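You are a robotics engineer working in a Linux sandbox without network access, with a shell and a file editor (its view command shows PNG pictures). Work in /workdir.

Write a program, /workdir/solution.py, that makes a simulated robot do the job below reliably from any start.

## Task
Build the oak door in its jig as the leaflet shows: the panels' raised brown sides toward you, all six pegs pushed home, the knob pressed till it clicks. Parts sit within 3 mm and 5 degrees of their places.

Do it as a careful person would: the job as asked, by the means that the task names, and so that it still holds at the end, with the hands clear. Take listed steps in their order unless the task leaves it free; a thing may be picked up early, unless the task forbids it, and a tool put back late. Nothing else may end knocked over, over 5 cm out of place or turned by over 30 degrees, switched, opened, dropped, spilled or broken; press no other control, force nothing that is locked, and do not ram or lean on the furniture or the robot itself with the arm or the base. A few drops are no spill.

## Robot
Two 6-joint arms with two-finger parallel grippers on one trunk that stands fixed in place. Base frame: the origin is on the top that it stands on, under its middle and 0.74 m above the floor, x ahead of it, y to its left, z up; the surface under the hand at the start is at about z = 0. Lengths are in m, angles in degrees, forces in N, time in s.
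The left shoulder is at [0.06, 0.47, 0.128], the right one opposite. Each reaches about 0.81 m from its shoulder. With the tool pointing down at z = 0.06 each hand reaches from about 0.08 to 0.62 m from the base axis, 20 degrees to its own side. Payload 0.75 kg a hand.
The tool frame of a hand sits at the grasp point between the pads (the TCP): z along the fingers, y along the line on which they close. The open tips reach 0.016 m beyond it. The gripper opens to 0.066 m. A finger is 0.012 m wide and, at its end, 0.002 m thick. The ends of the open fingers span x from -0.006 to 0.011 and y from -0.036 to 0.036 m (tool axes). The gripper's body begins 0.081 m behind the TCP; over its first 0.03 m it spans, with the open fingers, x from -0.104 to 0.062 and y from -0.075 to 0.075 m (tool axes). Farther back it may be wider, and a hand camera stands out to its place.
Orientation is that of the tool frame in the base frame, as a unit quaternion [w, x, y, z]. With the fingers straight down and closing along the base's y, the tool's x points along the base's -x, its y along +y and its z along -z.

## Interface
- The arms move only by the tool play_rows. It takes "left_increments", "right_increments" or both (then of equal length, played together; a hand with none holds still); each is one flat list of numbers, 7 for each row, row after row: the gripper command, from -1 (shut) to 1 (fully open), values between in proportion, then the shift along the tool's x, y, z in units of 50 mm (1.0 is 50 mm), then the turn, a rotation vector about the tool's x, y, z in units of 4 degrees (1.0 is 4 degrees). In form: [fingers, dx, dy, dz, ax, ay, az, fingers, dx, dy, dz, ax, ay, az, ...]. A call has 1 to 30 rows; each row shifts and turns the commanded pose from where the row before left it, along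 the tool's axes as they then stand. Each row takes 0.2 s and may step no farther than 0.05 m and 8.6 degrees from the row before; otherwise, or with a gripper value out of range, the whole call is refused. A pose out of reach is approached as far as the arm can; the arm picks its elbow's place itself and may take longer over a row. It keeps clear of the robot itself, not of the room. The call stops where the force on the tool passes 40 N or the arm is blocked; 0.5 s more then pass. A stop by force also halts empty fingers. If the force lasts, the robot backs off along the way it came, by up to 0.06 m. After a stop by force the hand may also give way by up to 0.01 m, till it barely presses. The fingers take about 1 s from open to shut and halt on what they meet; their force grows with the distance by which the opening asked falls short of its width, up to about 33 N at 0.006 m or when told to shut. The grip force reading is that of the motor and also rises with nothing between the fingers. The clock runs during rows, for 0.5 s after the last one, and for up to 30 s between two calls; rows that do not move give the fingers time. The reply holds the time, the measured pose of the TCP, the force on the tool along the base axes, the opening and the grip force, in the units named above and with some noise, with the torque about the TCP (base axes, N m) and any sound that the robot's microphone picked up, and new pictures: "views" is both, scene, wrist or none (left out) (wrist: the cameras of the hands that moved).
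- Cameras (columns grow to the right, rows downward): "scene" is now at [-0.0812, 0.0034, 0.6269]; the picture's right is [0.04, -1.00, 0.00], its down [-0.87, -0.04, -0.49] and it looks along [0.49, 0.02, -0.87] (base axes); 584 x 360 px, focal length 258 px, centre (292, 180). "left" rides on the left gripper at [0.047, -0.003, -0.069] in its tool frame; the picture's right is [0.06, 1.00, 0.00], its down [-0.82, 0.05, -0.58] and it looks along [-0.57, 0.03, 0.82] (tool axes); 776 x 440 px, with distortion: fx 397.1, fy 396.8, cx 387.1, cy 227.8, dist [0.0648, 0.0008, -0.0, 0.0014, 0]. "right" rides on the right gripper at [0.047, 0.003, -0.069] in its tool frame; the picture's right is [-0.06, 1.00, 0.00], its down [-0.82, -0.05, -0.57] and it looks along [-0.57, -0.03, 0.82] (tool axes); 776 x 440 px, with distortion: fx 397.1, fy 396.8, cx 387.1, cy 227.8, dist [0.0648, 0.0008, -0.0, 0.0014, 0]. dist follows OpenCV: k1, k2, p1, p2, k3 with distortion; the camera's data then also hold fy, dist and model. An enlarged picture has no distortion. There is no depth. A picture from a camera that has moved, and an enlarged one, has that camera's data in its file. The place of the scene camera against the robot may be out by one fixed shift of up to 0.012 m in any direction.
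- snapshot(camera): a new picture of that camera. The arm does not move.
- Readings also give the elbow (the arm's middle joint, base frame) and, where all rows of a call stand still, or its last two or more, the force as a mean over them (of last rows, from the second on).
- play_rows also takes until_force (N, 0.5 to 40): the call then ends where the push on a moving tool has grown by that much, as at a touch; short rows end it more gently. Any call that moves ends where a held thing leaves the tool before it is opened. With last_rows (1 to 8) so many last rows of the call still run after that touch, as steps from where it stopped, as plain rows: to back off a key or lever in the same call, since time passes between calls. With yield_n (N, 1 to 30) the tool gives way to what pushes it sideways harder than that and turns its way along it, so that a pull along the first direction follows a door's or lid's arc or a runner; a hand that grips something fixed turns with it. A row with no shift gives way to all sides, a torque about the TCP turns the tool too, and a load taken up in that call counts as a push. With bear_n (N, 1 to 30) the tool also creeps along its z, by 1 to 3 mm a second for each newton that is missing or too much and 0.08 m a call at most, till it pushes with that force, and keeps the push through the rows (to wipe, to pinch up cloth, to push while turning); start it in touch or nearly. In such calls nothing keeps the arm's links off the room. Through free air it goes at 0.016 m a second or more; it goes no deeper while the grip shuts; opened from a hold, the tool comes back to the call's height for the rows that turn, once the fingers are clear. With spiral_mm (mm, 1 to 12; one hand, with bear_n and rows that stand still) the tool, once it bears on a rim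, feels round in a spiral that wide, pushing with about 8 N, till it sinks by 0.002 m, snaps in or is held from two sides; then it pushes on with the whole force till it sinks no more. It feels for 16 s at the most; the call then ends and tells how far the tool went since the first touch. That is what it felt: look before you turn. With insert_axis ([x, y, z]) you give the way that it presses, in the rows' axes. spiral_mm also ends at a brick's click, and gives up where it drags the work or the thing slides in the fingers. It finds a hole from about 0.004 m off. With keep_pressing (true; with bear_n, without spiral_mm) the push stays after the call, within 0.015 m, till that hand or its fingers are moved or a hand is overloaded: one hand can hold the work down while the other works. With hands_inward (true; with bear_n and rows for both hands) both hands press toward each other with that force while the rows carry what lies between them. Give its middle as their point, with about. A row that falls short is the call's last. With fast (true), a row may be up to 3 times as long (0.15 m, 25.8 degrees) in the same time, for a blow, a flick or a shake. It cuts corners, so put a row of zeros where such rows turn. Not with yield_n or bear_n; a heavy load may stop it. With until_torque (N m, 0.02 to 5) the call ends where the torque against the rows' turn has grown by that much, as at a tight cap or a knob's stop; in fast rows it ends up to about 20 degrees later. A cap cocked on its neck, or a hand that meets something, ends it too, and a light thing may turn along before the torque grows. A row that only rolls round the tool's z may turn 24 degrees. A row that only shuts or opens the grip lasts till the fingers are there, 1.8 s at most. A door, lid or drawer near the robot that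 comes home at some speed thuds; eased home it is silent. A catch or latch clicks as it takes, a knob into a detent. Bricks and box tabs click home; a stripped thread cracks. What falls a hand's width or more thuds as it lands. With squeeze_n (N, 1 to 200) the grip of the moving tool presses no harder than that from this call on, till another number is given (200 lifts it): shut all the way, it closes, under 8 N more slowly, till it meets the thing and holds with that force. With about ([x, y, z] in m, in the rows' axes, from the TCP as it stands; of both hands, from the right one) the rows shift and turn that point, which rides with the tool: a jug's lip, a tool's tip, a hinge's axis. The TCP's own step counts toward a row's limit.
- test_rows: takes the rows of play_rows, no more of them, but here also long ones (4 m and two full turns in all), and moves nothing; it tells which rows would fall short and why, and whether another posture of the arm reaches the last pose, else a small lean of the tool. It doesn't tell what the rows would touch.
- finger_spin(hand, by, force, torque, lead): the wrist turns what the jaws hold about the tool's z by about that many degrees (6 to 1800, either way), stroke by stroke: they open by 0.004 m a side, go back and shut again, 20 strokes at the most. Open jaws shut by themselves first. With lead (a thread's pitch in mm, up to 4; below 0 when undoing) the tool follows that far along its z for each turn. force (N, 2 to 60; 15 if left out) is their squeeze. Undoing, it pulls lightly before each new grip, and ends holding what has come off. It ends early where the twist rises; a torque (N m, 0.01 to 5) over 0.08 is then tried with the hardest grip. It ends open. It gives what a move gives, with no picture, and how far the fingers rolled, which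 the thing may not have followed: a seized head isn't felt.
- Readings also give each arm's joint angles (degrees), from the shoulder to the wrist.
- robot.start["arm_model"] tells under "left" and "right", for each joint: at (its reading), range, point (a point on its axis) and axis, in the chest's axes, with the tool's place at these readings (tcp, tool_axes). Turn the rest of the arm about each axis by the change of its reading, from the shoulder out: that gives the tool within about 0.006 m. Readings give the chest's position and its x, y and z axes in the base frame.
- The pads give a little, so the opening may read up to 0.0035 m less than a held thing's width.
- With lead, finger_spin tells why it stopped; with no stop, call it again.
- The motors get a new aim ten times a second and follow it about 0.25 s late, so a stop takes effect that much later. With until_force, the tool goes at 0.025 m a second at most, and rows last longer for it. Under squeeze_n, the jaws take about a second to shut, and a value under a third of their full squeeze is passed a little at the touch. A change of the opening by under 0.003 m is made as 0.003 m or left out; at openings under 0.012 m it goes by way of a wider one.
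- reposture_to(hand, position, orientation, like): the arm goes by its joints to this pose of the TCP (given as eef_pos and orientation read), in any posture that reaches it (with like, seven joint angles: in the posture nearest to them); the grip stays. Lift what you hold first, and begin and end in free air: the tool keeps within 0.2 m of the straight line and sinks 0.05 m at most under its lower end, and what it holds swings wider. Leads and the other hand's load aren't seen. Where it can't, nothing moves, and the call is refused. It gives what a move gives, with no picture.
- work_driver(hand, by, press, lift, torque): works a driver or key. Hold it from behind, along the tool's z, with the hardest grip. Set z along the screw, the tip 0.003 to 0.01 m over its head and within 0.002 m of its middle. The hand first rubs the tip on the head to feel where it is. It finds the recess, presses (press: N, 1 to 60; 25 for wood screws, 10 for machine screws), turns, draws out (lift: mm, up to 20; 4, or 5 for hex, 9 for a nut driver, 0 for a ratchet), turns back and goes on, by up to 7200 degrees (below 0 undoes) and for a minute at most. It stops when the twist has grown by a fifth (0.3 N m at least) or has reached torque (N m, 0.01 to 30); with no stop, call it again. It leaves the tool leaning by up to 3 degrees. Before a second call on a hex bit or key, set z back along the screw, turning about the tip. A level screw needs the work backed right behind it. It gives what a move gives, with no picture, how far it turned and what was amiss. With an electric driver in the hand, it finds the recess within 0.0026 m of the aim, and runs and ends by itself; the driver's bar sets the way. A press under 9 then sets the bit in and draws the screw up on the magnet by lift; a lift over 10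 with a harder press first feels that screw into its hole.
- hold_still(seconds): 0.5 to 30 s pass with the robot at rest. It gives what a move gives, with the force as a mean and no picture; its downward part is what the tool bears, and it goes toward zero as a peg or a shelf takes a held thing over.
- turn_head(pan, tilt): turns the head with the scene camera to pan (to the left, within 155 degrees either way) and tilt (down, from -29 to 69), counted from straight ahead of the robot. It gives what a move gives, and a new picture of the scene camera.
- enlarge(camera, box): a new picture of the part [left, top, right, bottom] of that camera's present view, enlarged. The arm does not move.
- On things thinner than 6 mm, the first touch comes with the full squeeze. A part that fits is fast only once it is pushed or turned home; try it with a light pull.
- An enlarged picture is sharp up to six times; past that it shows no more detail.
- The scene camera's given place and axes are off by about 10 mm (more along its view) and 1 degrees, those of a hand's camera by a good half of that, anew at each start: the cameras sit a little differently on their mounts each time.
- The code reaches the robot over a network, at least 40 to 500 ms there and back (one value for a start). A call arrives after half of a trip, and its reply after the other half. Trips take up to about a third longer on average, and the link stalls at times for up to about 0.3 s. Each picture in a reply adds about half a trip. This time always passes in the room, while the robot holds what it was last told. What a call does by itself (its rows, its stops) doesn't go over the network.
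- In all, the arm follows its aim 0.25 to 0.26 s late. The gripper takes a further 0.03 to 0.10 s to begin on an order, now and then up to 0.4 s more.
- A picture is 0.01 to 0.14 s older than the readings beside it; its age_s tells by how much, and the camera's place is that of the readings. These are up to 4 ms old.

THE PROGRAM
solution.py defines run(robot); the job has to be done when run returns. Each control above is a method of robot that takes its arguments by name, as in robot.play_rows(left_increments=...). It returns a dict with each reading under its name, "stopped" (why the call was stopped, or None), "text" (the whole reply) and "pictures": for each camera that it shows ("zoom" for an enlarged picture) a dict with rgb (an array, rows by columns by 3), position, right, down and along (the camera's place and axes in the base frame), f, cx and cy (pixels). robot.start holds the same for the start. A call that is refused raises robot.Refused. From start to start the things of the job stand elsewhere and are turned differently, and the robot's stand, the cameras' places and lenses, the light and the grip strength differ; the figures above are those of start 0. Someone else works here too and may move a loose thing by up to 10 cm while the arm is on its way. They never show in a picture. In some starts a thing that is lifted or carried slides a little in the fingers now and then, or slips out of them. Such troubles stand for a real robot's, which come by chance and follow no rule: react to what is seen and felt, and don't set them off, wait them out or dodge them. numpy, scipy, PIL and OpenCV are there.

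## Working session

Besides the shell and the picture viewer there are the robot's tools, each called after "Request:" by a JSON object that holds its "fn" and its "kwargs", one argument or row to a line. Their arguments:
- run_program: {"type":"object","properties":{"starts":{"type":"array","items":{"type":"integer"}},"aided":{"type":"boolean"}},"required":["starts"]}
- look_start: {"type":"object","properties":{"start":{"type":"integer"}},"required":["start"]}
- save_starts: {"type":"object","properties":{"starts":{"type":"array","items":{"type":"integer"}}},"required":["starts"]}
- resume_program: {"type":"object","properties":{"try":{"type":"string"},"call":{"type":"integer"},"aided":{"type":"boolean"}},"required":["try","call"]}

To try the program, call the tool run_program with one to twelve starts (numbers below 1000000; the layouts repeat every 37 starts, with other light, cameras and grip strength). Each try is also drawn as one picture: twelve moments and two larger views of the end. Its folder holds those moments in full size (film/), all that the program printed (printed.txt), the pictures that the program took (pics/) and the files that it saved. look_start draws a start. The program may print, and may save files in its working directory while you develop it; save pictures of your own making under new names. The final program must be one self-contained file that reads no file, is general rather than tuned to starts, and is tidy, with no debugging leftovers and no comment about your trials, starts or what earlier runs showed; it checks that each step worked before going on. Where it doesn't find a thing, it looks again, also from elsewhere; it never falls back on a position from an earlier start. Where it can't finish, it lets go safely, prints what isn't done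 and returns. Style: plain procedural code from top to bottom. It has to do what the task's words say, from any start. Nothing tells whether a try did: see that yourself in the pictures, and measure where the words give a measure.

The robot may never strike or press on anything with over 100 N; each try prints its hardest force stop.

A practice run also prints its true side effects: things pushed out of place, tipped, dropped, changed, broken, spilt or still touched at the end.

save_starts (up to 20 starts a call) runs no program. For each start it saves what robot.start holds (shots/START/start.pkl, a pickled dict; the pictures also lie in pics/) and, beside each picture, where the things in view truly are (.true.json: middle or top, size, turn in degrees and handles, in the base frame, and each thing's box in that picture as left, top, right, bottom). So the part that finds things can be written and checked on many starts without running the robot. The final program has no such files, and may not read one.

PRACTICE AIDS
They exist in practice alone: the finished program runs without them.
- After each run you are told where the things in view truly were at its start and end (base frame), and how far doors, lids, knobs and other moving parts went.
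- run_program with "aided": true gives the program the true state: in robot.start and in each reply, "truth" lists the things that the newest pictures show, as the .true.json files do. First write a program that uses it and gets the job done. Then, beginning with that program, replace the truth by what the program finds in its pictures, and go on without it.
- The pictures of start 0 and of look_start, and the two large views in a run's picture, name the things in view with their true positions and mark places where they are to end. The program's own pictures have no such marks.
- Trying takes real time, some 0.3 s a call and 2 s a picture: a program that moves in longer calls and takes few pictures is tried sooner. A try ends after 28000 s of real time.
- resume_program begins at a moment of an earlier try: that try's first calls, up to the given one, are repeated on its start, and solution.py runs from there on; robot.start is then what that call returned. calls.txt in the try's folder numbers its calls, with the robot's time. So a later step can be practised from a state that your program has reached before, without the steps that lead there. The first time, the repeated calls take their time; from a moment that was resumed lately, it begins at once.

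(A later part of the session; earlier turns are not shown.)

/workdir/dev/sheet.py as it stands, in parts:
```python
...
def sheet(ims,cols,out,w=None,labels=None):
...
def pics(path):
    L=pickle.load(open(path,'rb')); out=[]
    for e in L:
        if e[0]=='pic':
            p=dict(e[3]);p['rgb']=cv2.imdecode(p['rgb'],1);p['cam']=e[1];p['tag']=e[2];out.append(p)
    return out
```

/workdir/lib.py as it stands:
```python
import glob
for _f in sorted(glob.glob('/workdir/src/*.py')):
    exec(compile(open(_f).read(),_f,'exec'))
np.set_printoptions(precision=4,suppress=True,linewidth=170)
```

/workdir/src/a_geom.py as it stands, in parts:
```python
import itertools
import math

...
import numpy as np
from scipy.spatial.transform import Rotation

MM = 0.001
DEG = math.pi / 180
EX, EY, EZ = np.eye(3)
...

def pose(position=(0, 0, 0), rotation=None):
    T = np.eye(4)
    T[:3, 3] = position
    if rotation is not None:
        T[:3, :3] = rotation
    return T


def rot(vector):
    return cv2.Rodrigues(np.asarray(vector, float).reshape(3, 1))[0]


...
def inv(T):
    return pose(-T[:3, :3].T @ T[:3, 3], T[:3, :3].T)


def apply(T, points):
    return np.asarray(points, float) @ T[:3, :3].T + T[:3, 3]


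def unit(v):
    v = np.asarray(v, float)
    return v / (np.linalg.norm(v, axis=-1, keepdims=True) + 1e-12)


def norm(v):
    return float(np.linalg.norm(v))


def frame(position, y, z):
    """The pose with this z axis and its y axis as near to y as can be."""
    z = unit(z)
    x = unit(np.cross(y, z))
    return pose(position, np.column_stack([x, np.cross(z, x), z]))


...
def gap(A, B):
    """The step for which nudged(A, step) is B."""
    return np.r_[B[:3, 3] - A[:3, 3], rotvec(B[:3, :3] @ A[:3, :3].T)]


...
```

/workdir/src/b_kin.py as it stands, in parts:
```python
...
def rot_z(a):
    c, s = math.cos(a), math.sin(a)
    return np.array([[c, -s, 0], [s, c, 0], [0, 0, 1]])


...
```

View /workdir/v/a.png

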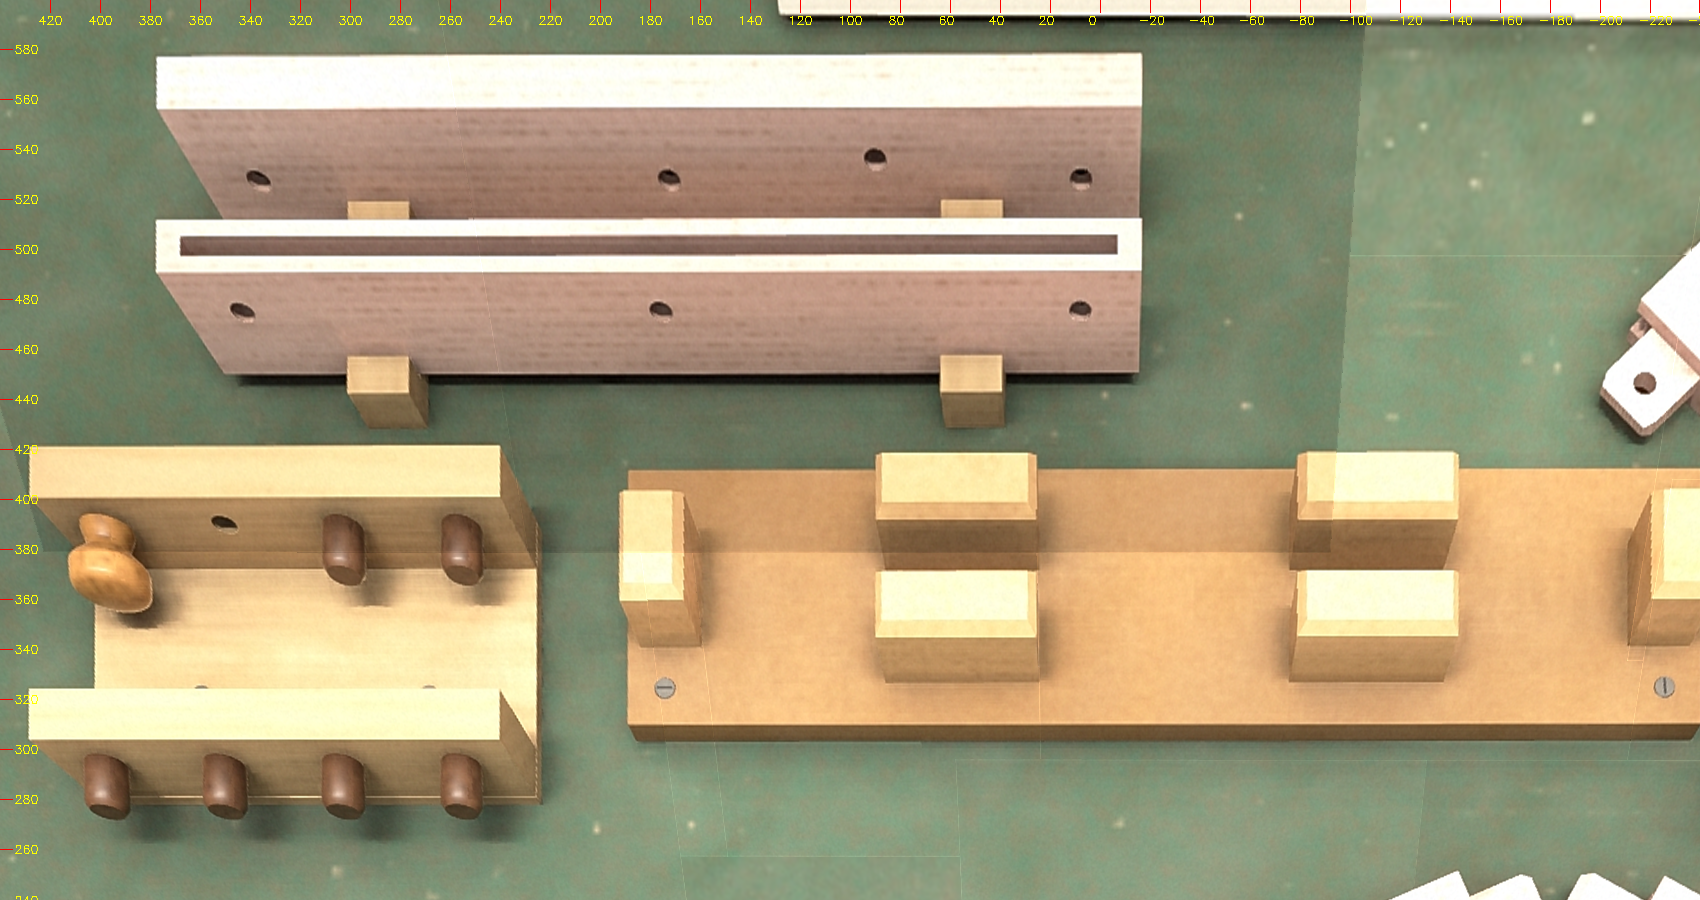

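View /workdir/v/b.png

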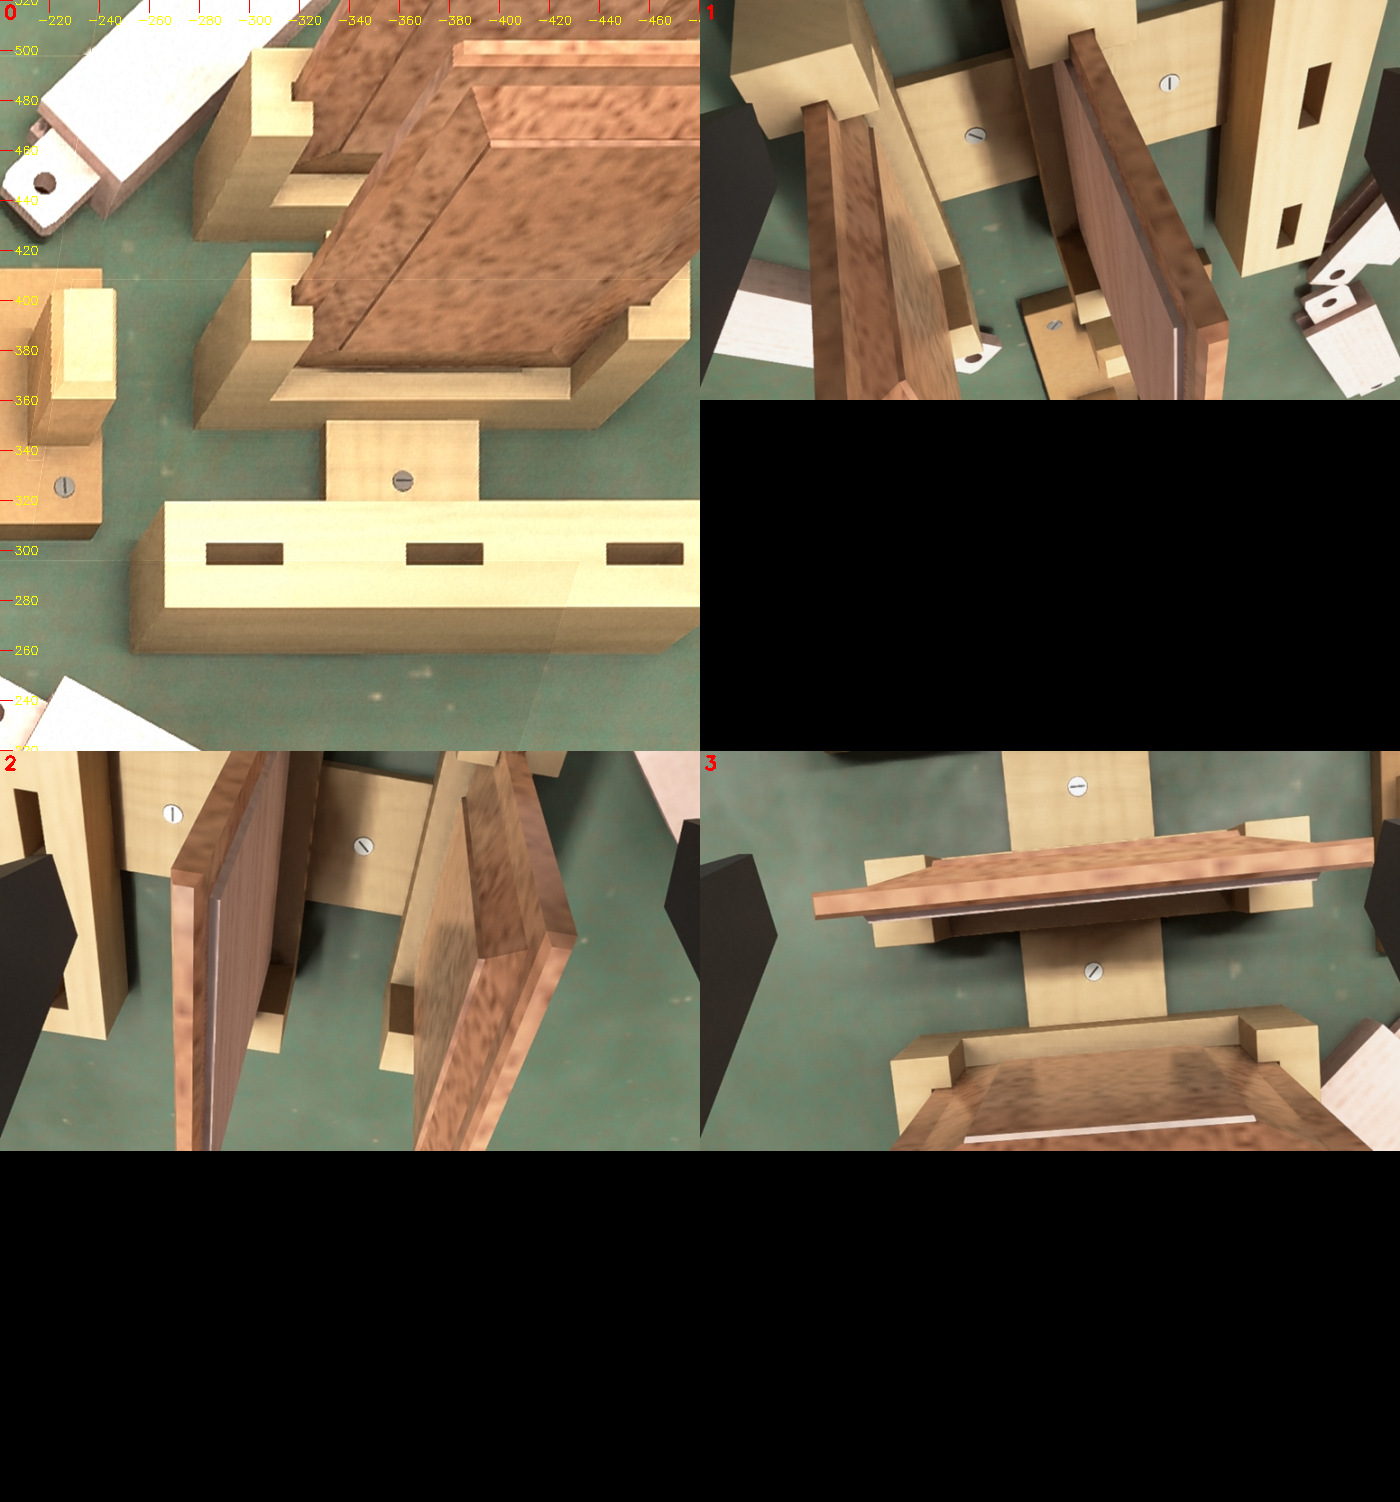

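```bash
cd /workdir; sed -i 's/^import math$/import math\nfrom types import SimpleNamespace as Record/; s/^from scipy.spatial.transform import Rotation/from scipy.spatial import ConvexHull\nfrom scipy.spatial.transform import Rotation/' src/a_geom.py
cat > src/c_shapes.py <<'E'

# ---------------------------------------------------------------- shapes (given in mm, kept in m)
# A shape is a union of convex solids, with points sampled along their edges and round their holes.

TABLE, PINE, BOARD, OAK, BURL, WALNUT, BRASS, BLACK, HOLE = range(9)
COLOUR = np.log([[104, 130, 104], [240, 208, 146], [205, 156, 96], [244, 216, 208], [206, 138, 100],
                 [104, 66, 48], [214, 146, 70], [42, 42, 42], [84, 62, 52]])


def solid(corners, material):
    corners = np.array(corners, float) * MM
    planes = []
    for plane in ConvexHull(corners).equations:
        if all(np.abs(plane - p).max() > 1e-6 for p in planes):
            planes.append(plane)
    planes = np.array(planes)
    middle = (corners.min(0) + corners.max(0)) / 2
    return Record(corners=corners, normals=planes[:, :3], offsets=-planes[:, 3], material=material,
                  middle=middle, radius=np.linalg.norm(corners - middle, axis=1).max())


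def corners_of(xs, ys, zs):
    return list(itertools.product(xs, ys, zs))


def box(xs, ys, zs, material):
    return solid(corners_of(xs, ys, zs), material)


def about(middle, half):
    return middle - half, middle + half


def turned_solid(profile, material, sides=16):
    """A convex solid round the x axis, from pairs of x and radius."""
    angles = (np.arange(sides) + 0.5) * 2 * math.pi / sides
    grow = 1 + 0.5 * (1 - math.cos(math.pi / sides))
    return solid([(x, r * grow * math.cos(a), r * grow * math.sin(a)) for x, r in profile for a in angles], material)


def solid_edges(s):
    on = np.abs(s.corners @ s.normals.T - s.offsets) < 1e-6
    for i, j in itertools.combinations(range(len(s.normals)), 2):
        shared = s.corners[on[:, i] & on[:, j]]
        if len(shared) >= 2:
            along = shared @ np.cross(s.normals[i], s.normals[j])
            if np.ptp(along) > 1e-7:
                yield shared[along.argmin()], shared[along.argmax()], s.normals[i], s.normals[j]


def spread(count):
    """For evenly spaced samples, how many spacings each stands for when the finer ones are left out."""
    index = np.arange(count) - count // 2
    return np.where(index == 0, 4 * count, index & -index)


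def shape(solids, holes=()):
    """holes: (y, z, radius, x of the face), bored along x."""
    rows = []
    for s in solids:
        for a, b, first, second in solid_edges(s):
            count = max(1, int(norm(b - a) / MM))
            for t, worth in zip((np.arange(count) + 0.5) / count, spread(count)):
                rows.append(np.r_[a + t * (b - a), unit(b - a), first, second, worth * norm(b - a) / count, 0])
    for y, z, radius, x in holes:
        for angle, worth in zip(np.arange(32) * math.pi / 16, spread(32)):
            out = np.array([0, math.cos(angle), math.sin(angle)])
            rows.append(np.r_[(np.array([x, y, z]) + radius * out) * MM, np.cross(EX, out), np.sign(x) * EX, -out,
                              max(worth, 2) * radius * MM * math.pi / 8, 1])
    rows = np.array(rows)
    corners = np.vstack([s.corners for s in solids])
    return Record(solids=solids, points=rows[:, :3], tangents=rows[:, 3:6], first=rows[:, 6:9], second=rows[:, 9:12],
                  spacing=rows[:, 12], is_hole=rows[:, 13] > 0, low=corners.min(0), high=corners.max(0))

E
cat > src/d_kit.py <<'E'

# ---------------------------------------------------------------- the kit
# Fixtures are given in the jig's axes: origin on the table under its middle, x away from the robot, y along it.
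# A part's axes are those that it has in the finished door, with the origin at its middle.

RAIL_PITCH = 157.5 * MM
BAYS = (-RAIL_PITCH / 2, RAIL_PITCH / 2)


def jig_block(xs, ys):
    top = corners_of((xs[0] + 3, xs[1] - 3), (ys[0] + 3, ys[1] - 3), [44])
    return solid(corners_of(xs, ys, (12, 39)) + top, PINE)


def jig_shape():
    solids = [box((-50, 50), (-210, 210), (0, 12), BOARD)]
    for side in (-1, 1):
        solids += [jig_block(about(22 * s, 12), about(79 * side, 30)) for s in (-1, 1)]
        solids.append(jig_block((-20, 20), about(192.5 * side, 12)))
    return shape(solids)


def peg_rack_shape():
    solids = [box((-19, 91), (-87.5, 87.5), (0, 6), PINE)]
    solids += [box((x, x + 19), (-87.5, 87.5), (6, 45), PINE) for x in (-18, 72)]
    return shape(solids)


def stile_rack_shape():
    solids = [box((-15, 15), (-101, 101), (0, 6), PINE)]
    for y in (-112.5, 112.5):
        solids.append(box((-55, 55), about(y, 11.5), (0, 8), PINE))
        solids += [box(xs, about(y, 11.5), (8, 20), PINE) for xs in ((-55, -40), (-20, 20), (40, 55))]
    return shape(solids)


def stand_shape():
    solids = [box(xs, (-102, 102), (0, 34), PINE) for xs in ((-105, -89), (-81, -65))]
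    solids += [box((-89, -81), ys, (0, 34), PINE) for ys in ((-102, -90.5), (-61.5, -14.5), (14.5, 61.5), (90.5, 102))]
    solids += [box(xs, (-30, 30), (0, 6), PINE) for xs in ((-65, -16), (16, 59))]
    for x in (0, 75):
        solids.append(box(about(x, 16), (-78, 78), (0, 9), PINE))
        for side in (-1, 1):
            solids.append(box(about(x, 16), about(71.5 * side, 6.5), (9, 50), PINE))
            solids.append(box(about(x + 10 * side, 6), (-56, 56), (9, 18), PINE))
            solids += [box(about(x + 10 * s, 6), about(60.5 * side, 4.5), (9, 50), PINE) for s in (-1, 1)]
    return shape(solids)


def stile_shape(up, knob_at=None):
    """up is 1 where the groove opens upward and -1 where it opens downward."""
    solids = [box(xs, (-180, 180), (-22.5, 22.5), OAK) for xs in ((-9.5, -4), (4, 9.5))]
    solids.append(box((-4, 4), (-180, 180), (-22.5 * up, -7.5 * up), OAK))
    for side in (-1, 1):
        solids.append(box((-4, 4), (171.5 * side, 180 * side), (-7.5 * up, 22.5 * up), OAK))
        solids.append(box((-4, 4), (14 * side, 143.5 * side), (-7.5 * up, 13.5 * up), OAK))
    holes = [(y, 6.5 * up, 4.1) for y in (-157.5, 0, 157.5)] + ([] if knob_at is None else [(knob_at, 4, 4.1)])
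    return shape(solids, [hole + (x,) for hole in holes for x in (-9.5, 9.5)])


def rail_shape(grooves):
    """grooves: the sides (-1, 1) along y that have one."""
    solids = [box(xs, (-22.5, 22.5), (-62.5, 62.5), OAK) for xs in ((-9.5, -4), (4, 9.5))]
    solids.append(box((-4, 4), [side * (13.5 if side in grooves else 22.5) for side in (-1, 1)], (-62.5, 62.5), OAK))
    for end in (-1, 1):
        solids.append(solid(corners_of((-3.7, 3.7), (-13.5, 13.5), (62.5 * end, 87.5 * end))
                            + corners_of((-3.7, 3.7), (-10.5, 10.5), [90.5 * end]), OAK))
    return shape(solids, [(0, z, 4.4, x) for z in (-78.5, 78.5) for x in (-3.7, 3.7)])


def panel_shape():
    return shape([box((-3, 3), (-64, 64), (-70.5, 70.5), BURL),
                  solid(corners_of([-3], (-54, 54), (-60.5, 60.5)) + corners_of([-8], (-38, 38), (-44.5, 44.5)), BURL),
                  box((3, 6), (-54, 54), (-60.5, 60.5), OAK)])


def peg_shape():
    """The origin is where the head meets the shank."""
    return shape([turned_solid([(-20, 6.5), (-19, 7.5), (0, 7.5)], WALNUT),
                  turned_solid([(0, 3.9), (18, 3.9), (22, 2)], WALNUT, 12)])


def knob_shape():
    return shape([turned_solid([(-27, 5), (-25, 10), (-20, 13), (-15, 12), (-11, 7)], BRASS),
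                  turned_solid([(-11, 7), (-5, 7)], BRASS), turned_solid([(-5, 7), (-2, 10), (0, 10)], BRASS),
                  turned_solid([(0, 3.9), (10, 3.9)], BRASS, 12)])


FIXTURES = {"jig": (jig_shape(), (0, 0, 0)), "peg rack": (peg_rack_shape(), (-0.056, 0.3355, 0)),
            "stile rack": (stile_rack_shape(), (0.13, 0.19, 0)), "stand": (stand_shape(), (0.01, -0.33, 0))}
PLAIN_STILE, KNOB_STILE = stile_shape(1), stile_shape(-1, -78.75)
RAILS = {grooves: rail_shape(grooves) for grooves in ((), (-1,), (1,), (-1, 1))}
PANEL, PEG, KNOB = panel_shape(), peg_shape(), knob_shape()

E
cat > src/e_fit.py <<'E'

# ---------------------------------------------------------------- fitting shapes to pictures
# A node is a pose that may ride on another node. A thing is a node with a shape; a view is a picture on a node.

def node(local, parent=None, **more):
    return Record(local=np.array(local), parent=parent, **more)


def thing(name, its_shape, local, parent=None):
    return node(local, parent, name=name, shape=its_shape)


def place(n):
    return n.local if n.parent is None else place(n.parent) @ n.local


def put(n, T):
    n.local = np.array(T) if n.parent is None else inv(place(n.parent)) @ T


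def attach(n, parent):
    T = place(n)
    n.parent = parent
    put(n, T)


def rides_on(n, other):
    return n is not None and (n is other or rides_on(n.parent, other))


def camera_pose(picture):
    return frame(picture["position"], picture["down"], picture["along"])


def view_of(picture, camera):
    image = cv2.GaussianBlur(np.asarray(picture["rgb"], np.float32), (0, 0), 0.6)
    return Record(image=image, camera=camera, f=picture["f"], centre=np.array([picture["cx"], picture["cy"]]) - 0.5,
                  size=np.array(image.shape[1::-1]))


def project(view, points):
    """Pixels and depths."""
    p = apply(inv(place(view.camera)), points)
    return view.centre + view.f * p[..., :2] / np.maximum(p[..., 2:], 1e-4), p[..., 2]


def in_picture(view, pixels, depth, margin=2):
    return (depth > 0.015) & np.all((pixels >= margin) & (pixels <= view.size - 1 - margin), axis=-1)


def rays_through(view, pixels):
    return unit(np.column_stack([(pixels - view.centre) / view.f, np.ones(len(pixels))])) @ place(view.camera)[:3, :3].T


def cast(origin, rays, things):
    """What each ray meets first: its range, material, surface normal and the index of the thing (-1: the table)."""
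    reach = np.where(rays[:, 2] < -1e-3, -origin[2] / np.minimum(rays[:, 2], -1e-3), 9.0)
    material, normal, owner = np.full(len(rays), TABLE), np.tile(EZ, (len(rays), 1)), np.full(len(rays), -1)
    for index, t in enumerate(things):
        T = place(t)
        o, d = (origin - T[:3, 3]) @ T[:3, :3], rays @ T[:3, :3]
        with np.errstate(divide="ignore", invalid="ignore"):
            a, b = (t.shape.low - o) / d, (t.shape.high - o) / d
            near = np.flatnonzero(np.maximum(np.minimum(a, b).max(1), 0) <= np.minimum(np.maximum(a, b).min(1), reach))
        if not len(near):
            continue
        d = d[near]
        for s in t.shape.solids:
            facing, room = d @ s.normals.T, s.offsets - s.normals @ o
            ranges = room / np.where(np.abs(facing) < 1e-12, 1e-12, facing)
            entering = np.where(facing <= -1e-12, ranges, -np.inf)
            enter, leave = entering.max(1), np.where(facing > -1e-12, ranges, np.inf).min(1)
            hit = (enter < leave) & (enter > 0.012) & (enter < reach[near])
            if hit.any():
                k = near[hit]
                reach[k], material[k], owner[k] = enter[hit], s.material, index
                normal[k] = s.normals[entering[hit].argmax(1)] @ T[:3, :3].T
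    return reach, material, normal, owner


def opponent(log_rgb):
    """Brightness and two colour differences, the latter weighed up since shadows leave them alone."""
    r, g, b = np.moveaxis(log_rgb, -1, 0)
    return np.stack([(r + g + b) / 3, 2.0 * (r - g), 1.5 * (g - b)], axis=-1)


def expected_colour(material, normal):
    return opponent(COLOUR[material] + np.log(0.68 + 0.32 * normal[:, 2:] * np.where(normal[:, 2:] > 0, 1, 0.5)))


def edge_samples(view, targets, things, step):
    """Points on the targets' edges that should show in the view, with the change of colour expected across each."""
    eye = place(view.camera)[:3, 3]
    found = []
    for t in targets:
        T, s = place(t), t.shape
        own_eye = (eye - T[:3, 3]) @ T[:3, :3]
        sight = own_eye - s.points
        first, second = (sight * s.first).sum(1) > 0, (sight * s.second).sum(1) > 0
        smooth = (s.first * s.second).sum(1) > 0.87
        keep = np.where(s.is_hole, (unit(sight) * s.first).sum(1) > 0.3, np.where(smooth, first != second, first | second))
        k = np.flatnonzero(keep)
        points = apply(T, s.points[k])
        pixels, depth = project(view, points)
        along = (project(view, points + s.tangents[k] @ T[:3, :3].T * 1e-4)[0] - pixels) / 1e-4
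        keep = in_picture(view, pixels, depth, 4) & (np.linalg.norm(along, axis=1) * s.spacing[k] >= step)
        k, points, pixels, along = k[keep], points[keep], pixels[keep], unit(along[keep])
        across = np.column_stack([-along[:, 1], along[:, 0]])
        inward = ((project(view, points + s.second[k] @ T[:3, :3].T * 1e-4)[0] - pixels) * across).sum(1) > 0
        found.append((np.full(len(k), next(i for i, u in enumerate(things) if u is t)), k, points, pixels, across,
                      np.where(s.is_hole[k], np.where(inward, 1, -1), 0)))
    owner, index, points, pixels, across, hole = (np.concatenate(column) for column in zip(*found))
    rays = rays_through(view, np.vstack([pixels, pixels - 1.3 * across, pixels + 1.3 * across]))
    reach, material, normal, met = (a.reshape((3, len(points)) + a.shape[1:]) for a in cast(eye, rays, things))
    material[1][hole < 0] = material[2][hole > 0] = HOLE
    change = expected_colour(material[2], normal[2]) - expected_colour(material[1], normal[1])
    differs = (material[1] != material[2]) | ((normal[1] * normal[2]).sum(1) < 0.87)
    stepped = np.abs(((rays.reshape(3, -1, 3)[2] * reach[2][:, None] - rays.reshape(3, -1, 3)[1] * reach[1][:, None])
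                      * normal[1]).sum(1)) > 3 * MM
    own = (met[1] == owner) | (met[2] == owner)
    behind_robot = ((material[1] == BLACK) & (met[1] != owner) & (reach[1] < reach[0] - 3 * MM)) | \
                   ((material[2] == BLACK) & (met[2] != owner) & (reach[2] < reach[0] - 3 * MM))
    keep = (reach[0] > np.linalg.norm(points - eye, axis=1) - 0.4 * MM) & (differs | stepped) & own & ~behind_robot
    return Record(view=view, owner=owner[keep], index=index[keep], points=points[keep], pixels=pixels[keep],
                  across=across[keep], change=change[keep], faint=~differs[keep] | (norm_rows(change[keep]) < 0.1))


def norm_rows(a):
    return np.linalg.norm(a, axis=-1)


def edge_profiles(samples, reach):
    """How well the picture shows the expected edge at each whole pixel across it, and that edge's finer offset."""
    steps = np.arange(-reach - 3, reach + 4)
    along = samples.across[:, ::-1] * (1, -1)
    line = samples.pixels[:, None] + steps[None, :, None] * samples.across[:, None]
    colours = sum(cv2.remap(samples.view.image, (line + k * along[:, None]).astype(np.float32), None, cv2.INTER_LINEAR,
                            borderMode=cv2.BORDER_REPLICATE) for k in (-1.5, 0, 1.5)) / 3
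    features = opponent(np.log(colours + 14))
    change = (features[:, 4:] + features[:, 3:-1] - features[:, 1:-3] - features[:, :-4]) / 2
    size = norm_rows(change)
    likeness = (change * unit(samples.change)[:, None]).sum(2) / (size + 1e-6)
    likeness = np.where(samples.faint[:, None], 0.6 * np.abs(change[..., 0]) / (size + 1e-6), np.clip(1.5 * likeness, 0, 1))
    slope = norm_rows(colours[:, 3:-1] - colours[:, 1:-3])
    before, here, after = slope[:, :-2], slope[:, 1:-1], slope[:, 2:]
    peak = (here >= before) & (here > after)
    score = peak * (likeness * np.clip((size - 0.035) / (size + 0.07) * 1.3, 0, 1))[:, 1:-1]
    return score, steps[3:-3] + np.where(peak, 0.5 * (after - before) / np.maximum(2 * here - before - after, 1e-6), 0)


def edge_rates(samples, things, free):
    """Pixels that each sample moves across its edge for each unit of each free node's six own-axis motions."""
    C = place(samples.view.camera)
    p = apply(inv(C), samples.points)
    pull = np.column_stack([samples.across, -(samples.across * p[:, :2]).sum(1) / p[:, 2]]) * (samples.view.f / p[:, 2:])
    pull = pull @ C[:3, :3].T
    rates = np.zeros((len(p), 6 * len(free)))
    for i, (n, _) in enumerate(free):
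        sign = np.array([rides_on(t, n) for t in things], float)[samples.owner] - rides_on(samples.view.camera, n)
        T = place(n)
        own = pull @ T[:3, :3] * sign[:, None]
        rates[:, 6 * i:6 * i + 6] = np.hstack([own, np.cross(apply(inv(T), samples.points), own)])
    return rates


def best_guess(score, rates, prior, reach):
    """The motion (in spreads of the prior) that lays most samples on edges, by an annealed random search."""
    random = np.random.default_rng(0)
    pick = random.permutation(len(score))[:450]
    score, rates = score[pick], rates[pick].astype(np.float32)
    base = (np.arange(len(score)) * score.shape[1])[None]
    gain = min(1.0, len(score) / 60)
    guesses = np.vstack([np.zeros(len(prior)), random.normal(size=(1400, len(prior))) * 1.2 - prior])
    softness = np.linalg.inv(np.eye(len(prior)) + rates.T @ rates / len(rates) / 2.0)
    for blur, kept in ((reach / 5, 150), (reach / 8, 80), (reach / 13, 40), (1.6, 15), (1.2, 1)):
        blur = max(blur, 1.2)
        offsets = np.arange(score.shape[1])
        kernel = np.exp(-0.5 * ((offsets[:, None] - offsets) / blur) ** 2).astype(np.float32)
        soft = (score.astype(np.float32) ** 3 @ kernel ** 3) ** (1 / 3)
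        soft = soft - soft.mean(1, keepdims=True)
        soft[:, [0, -1]] = 0
        at = np.clip(np.rint(guesses.astype(np.float32) @ rates.T).astype(np.int32) + reach, 0, 2 * reach)
        merit = gain * soft.ravel()[base + at].mean(1) - 0.004 * ((guesses + prior) ** 2).sum(1)
        guesses = guesses[np.argsort(-merit)[:kept]]
        if kept > 1:
            shake = np.linalg.cholesky(np.linalg.inv(4 * np.eye(len(prior)) + rates.T @ rates / len(rates) / (0.5 * blur) ** 2))
            children = np.repeat(guesses, 900 // kept, 0)
            guesses = np.vstack([guesses, children + random.normal(size=children.shape) @ shake.T])
    return guesses[0]


def settle_on_edges(score, offset, rates, prior, guess):
    """Robust least squares from the guess on. Gives the motion, its covariance and each sample's support."""
    for width in (2.0, 1.5, 1.1, 0.9, 0.8, 0.8):
        miss = offset - (rates @ guess)[:, None]
        pull = score * np.exp(-0.5 * (miss / width) ** 2)
        best = pull.argmax(1)
        rows = np.arange(len(best))
        weight = pull[rows, best] / 1.0
        information = np.eye(len(prior)) + rates.T @ (rates * weight[:, None]) / 4
        guess = np.linalg.solve(information, rates.T @ (weight * offset[rows, best]) / 4 - prior)
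    support = (score * (np.abs(offset - (rates @ guess)[:, None]) < 1.5)).max(1) > 0.25
    return guess, np.linalg.inv(information), support


def fit(views, targets, things, free, reaches=(24, 6), step=7, search=True):
    """Move the free nodes until the targets' edges lie on the pictures' edges.

    free: pairs of a node and how far it may be off (three shifts and three turns in its own axes).
    Gives the share of each target's samples that found an edge, their number, and each free node's uncertainty."""
    spreads = np.concatenate([np.maximum(s, 1e-7) for _, s in free]) if free else np.zeros(0)
    moved = np.zeros(len(spreads))
    result = Record(share={t.name: 0.0 for t in targets}, count={t.name: 0 for t in targets}, overall=0.0, total=0,
                    doubt=spreads.reshape(-1, 6), moved=moved.reshape(-1, 6))
    for round_, reach in enumerate(reaches):
        batches = [b for b in (edge_samples(v, targets, things, step) for v in views) if len(b.owner)]
        if not batches:
            return result
        score, offset = (np.vstack(a) for a in zip(*[edge_profiles(b, reach) for b in batches]))
        rates = np.vstack([edge_rates(b, things, free) for b in batches]) * spreads
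        owner = np.concatenate([b.owner for b in batches])
        moving = np.abs(rates).sum(1) > 1e-3
        guess = np.zeros(len(spreads))
        if search and reach > 6 and moving.any():
            guess = best_guess(score[moving], rates[moving], moved, reach)
        guess, covariance, support = settle_on_edges(score, offset, rates, moved, guess)
        moved = moved + guess
        for (n, _), motion in zip(free, (guess * spreads).reshape(-1, 6)):
            n.local = n.local @ pose(motion[:3], rot(motion[3:]))
    for i, t in enumerate(things):
        if t.name in result.count and (owner == i).any():
            result.share[t.name], result.count[t.name] = float(support[owner == i].mean()), int((owner == i).sum())
    result.overall, result.total = float(support.mean()), len(support)
    result.doubt = (np.sqrt(np.diag(covariance)) * spreads).reshape(-1, 6)
    result.moved = moved.reshape(-1, 6)
    return result


def slack(shift_mm, turn_deg):
    """How far a node may be off, from one or three values each."""
    return np.r_[np.broadcast_to(shift_mm, 3) * MM, np.broadcast_to(turn_deg, 3) * DEG]

E
sed -i '/softness = /d; s/for round_, reach in enumerate(reaches)/for reach in reaches/; s|pull\[rows, best\] / 1.0|pull[rows, best]|' src/e_fit.py
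cat > dev/draw.py <<'E'
def overlay(view,things,targets=None,step=3,scale=1):
    im=np.clip(view.image,0,255).astype(np.uint8)
    if scale!=1: im=cv2.resize(im,None,fx=scale,fy=scale,interpolation=cv2.INTER_CUBIC)
    s=edge_samples(view,targets or things,things,step)
    if len(s.owner):
        sc,off=edge_profiles(s,4); ok=(sc*(np.abs(off)<1.5)).max(1)>0.25
        for p,o in zip(s.pixels,ok):
            cv2.circle(im,tuple(int(round(v*16)) for v in (p+.5)*scale-.5),14,(0,60,255) if o else (255,0,0),-1,cv2.LINE_AA,4)
    return im
E
cat > dev/geo1.py <<'E'
import sys; sys.path.insert(0,'/workdir')
from lib import *
from dev.sheet import *
import time
exec(open('/workdir/dev/draw.py').read())
P=pics('runs/006_start24/log.pkl')
kit=node(pose((0.35,-0.02,0)))
things=[thing(n,s,pose(p),kit) for n,(s,p) in FIXTURES.items()]
def flat(x,y,yaw): return pose((x,y,0.0095),rot_z((yaw-90)*DEG)@rot_z(0)@np.array([[0,0,1],[0,1,0],[-1,0,0.]]))
things+=[thing('plain',PLAIN_STILE,pose((0.45,0.17,0.0305))),thing('knobst',KNOB_STILE,pose((0.51,0.17,0.0305))),
  thing('r0',RAILS[(-1,)],flat(.194,-.085,23)),thing('r1',RAILS[(-1,1)],flat(.187,-.257,-29)),thing('r2',RAILS[(-1,1)],flat(.487,-.264,44)),
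  thing('p0',PANEL,pose((0.36,-0.35,0.0795))),thing('p1',PANEL,pose((0.435,-0.35,0.0795)))]
for i,(x,y) in enumerate([(.276,.2475),(.276,.2925),(.276,.3375),(.276,.3825),(.366,.2475),(.366,.2925)]): things.append(thing('peg%d'%i,PEG,pose((x,y,0.03))))
things.append(thing('knob',KNOB,pose((.366,.3825,.03))))
T={t.name:t for t in things}
head=node(camera_pose(P[1]))
hv=[view_of(p,head) for p in P[1:14]]
t0=time.time()
r=fit(hv[10:],things,things,[(head,slack(10,1))],(30,12,5)); print(r.overall,r.total,r.moved,time.time()-t0)
r=fit(hv,things,things,[(head,slack(2,.2))],(12,5)); print(r.overall,r.total,r.moved,time.time()-t0)
wv=[]
for i in range(14,56,2):
    c=node(camera_pose(P[i])); p=dict(P[i])
    K=np.array([[p['f'],0,p['cx']-.5],[0,p['fy'],p['cy']-.5],[0,0,1]]);K2=K.copy();K2[1,1]=p['f']
    p['rgb']=cv2.undistort(p['rgb'],K,p['dist'],None,K2)
    v=view_of(p,c); C0=c.local.copy(); t0=time.time()
    r=fit([v],things,things,[(c,slack(6,2.5))],(45,14,5))
    g=gap(C0,c.local); print(i,round(r.overall,2),r.total,g[:3]*1000,g[3:]/DEG,round(time.time()-t0,2))
    wv+=[v,view_of(P[i+1],c)]
if __name__=='__main__':
  sheet([overlay(v,things) for v in hv[10:]+[wv[k] for k in (0,2,6,8,14,16,28,36,38)]],3,'v/a.png')
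E
python3 dev/geo1.py
```

```text
0.8178294573643411 2838 [[-0.1774  0.0139  0.1161 -0.2017 -0.2341  0.1124]] 0.3002023696899414
0.7708718841841733 9187 [[-0.0936  0.9246 -0.0084  0.6655  0.0253 -0.1902]] 0.9511663913726807
14 0.55 1016 [ 8.2105  3.7157 -4.4176] [0.7026 3.485  2.4902] 0.12
16 0.66 990 [ -0.554   -1.0919 -10.9292] [-1.1094  3.5876  3.4626] 0.12
18 0.58 982 [15.7781  2.5834 -4.6442] [0.6217 3.6674 4.0361] 0.12
20 0.37 918 [ 4.3658  1.8929 -5.6635] [-0.751   2.4489  3.2654] 0.11
22 0.55 954 [ 0.1918 -7.779  -7.0679] [-1.8242  3.4811  3.3201] 0.12
24 0.56 703 [ 5.7821  0.8813 -4.8233] [0.3407 3.5811 3.0927] 0.09
26 0.55 974 [ 5.712   2.7653 -7.2613] [-0.8997  3.1017  2.6982] 0.12
28 0.59 1332 [ 7.3312  5.6268 -3.9057] [-0.1606  3.5496  0.8569] 0.14
30 0.61 1050 [-1.284  -7.9195 -6.4379] [-2.5107  2.8869  2.6116] 0.13
32 0.52 1164 [12.7831  3.7548 -6.0487] [-0.5692  3.8442  2.9821] 0.14
34 0.29 887 [ 2.3752  0.3879 -8.4008] [-1.9775 -2.9245  2.9671] 0.12
36 0.48 938 [ 13.9      0.4575 -13.6564] [-3.1043 -3.6662  2.9271] 0.12
38 0.53 545 [  3.5266   4.7861 -17.2836] [-2.8407 -3.9699  2.232 ] 0.08
40 0.43 1055 [ 12.9635   2.8144 -16.6694] [-2.181  -3.8509  3.4773] 0.11
42 0.41 799 [  0.981   10.9296 -12.8899] [-1.5212 -3.7894  3.0299] 0.09
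44 0.62 463 [ -6.4087   3.7875 -15.1208] [-2.4722 -3.1328  2.698 ] 0.08
46 0.57 570 [  5.7525   1.6346 -15.4975] [-2.7953 -3.2397  3.6648] 0.1
48 0.54 664 [  7.4871  -2.8899 -15.8798] [-4.1608 -2.0761  2.6797] 0.13
50 0.65 1232 [ 1.7736 15.1168 -8.8722] [-3.7059  0.6729  2.4511] 0.17
52 0.58 768 [  3.9707   3.6467 -16.7389] [-4.7421 -0.4801  1.8264] 0.12
54 0.66 809 [  0.6662  -7.382  -15.8858] [-4.0179 -1.1739  1.6886] 0.12
```

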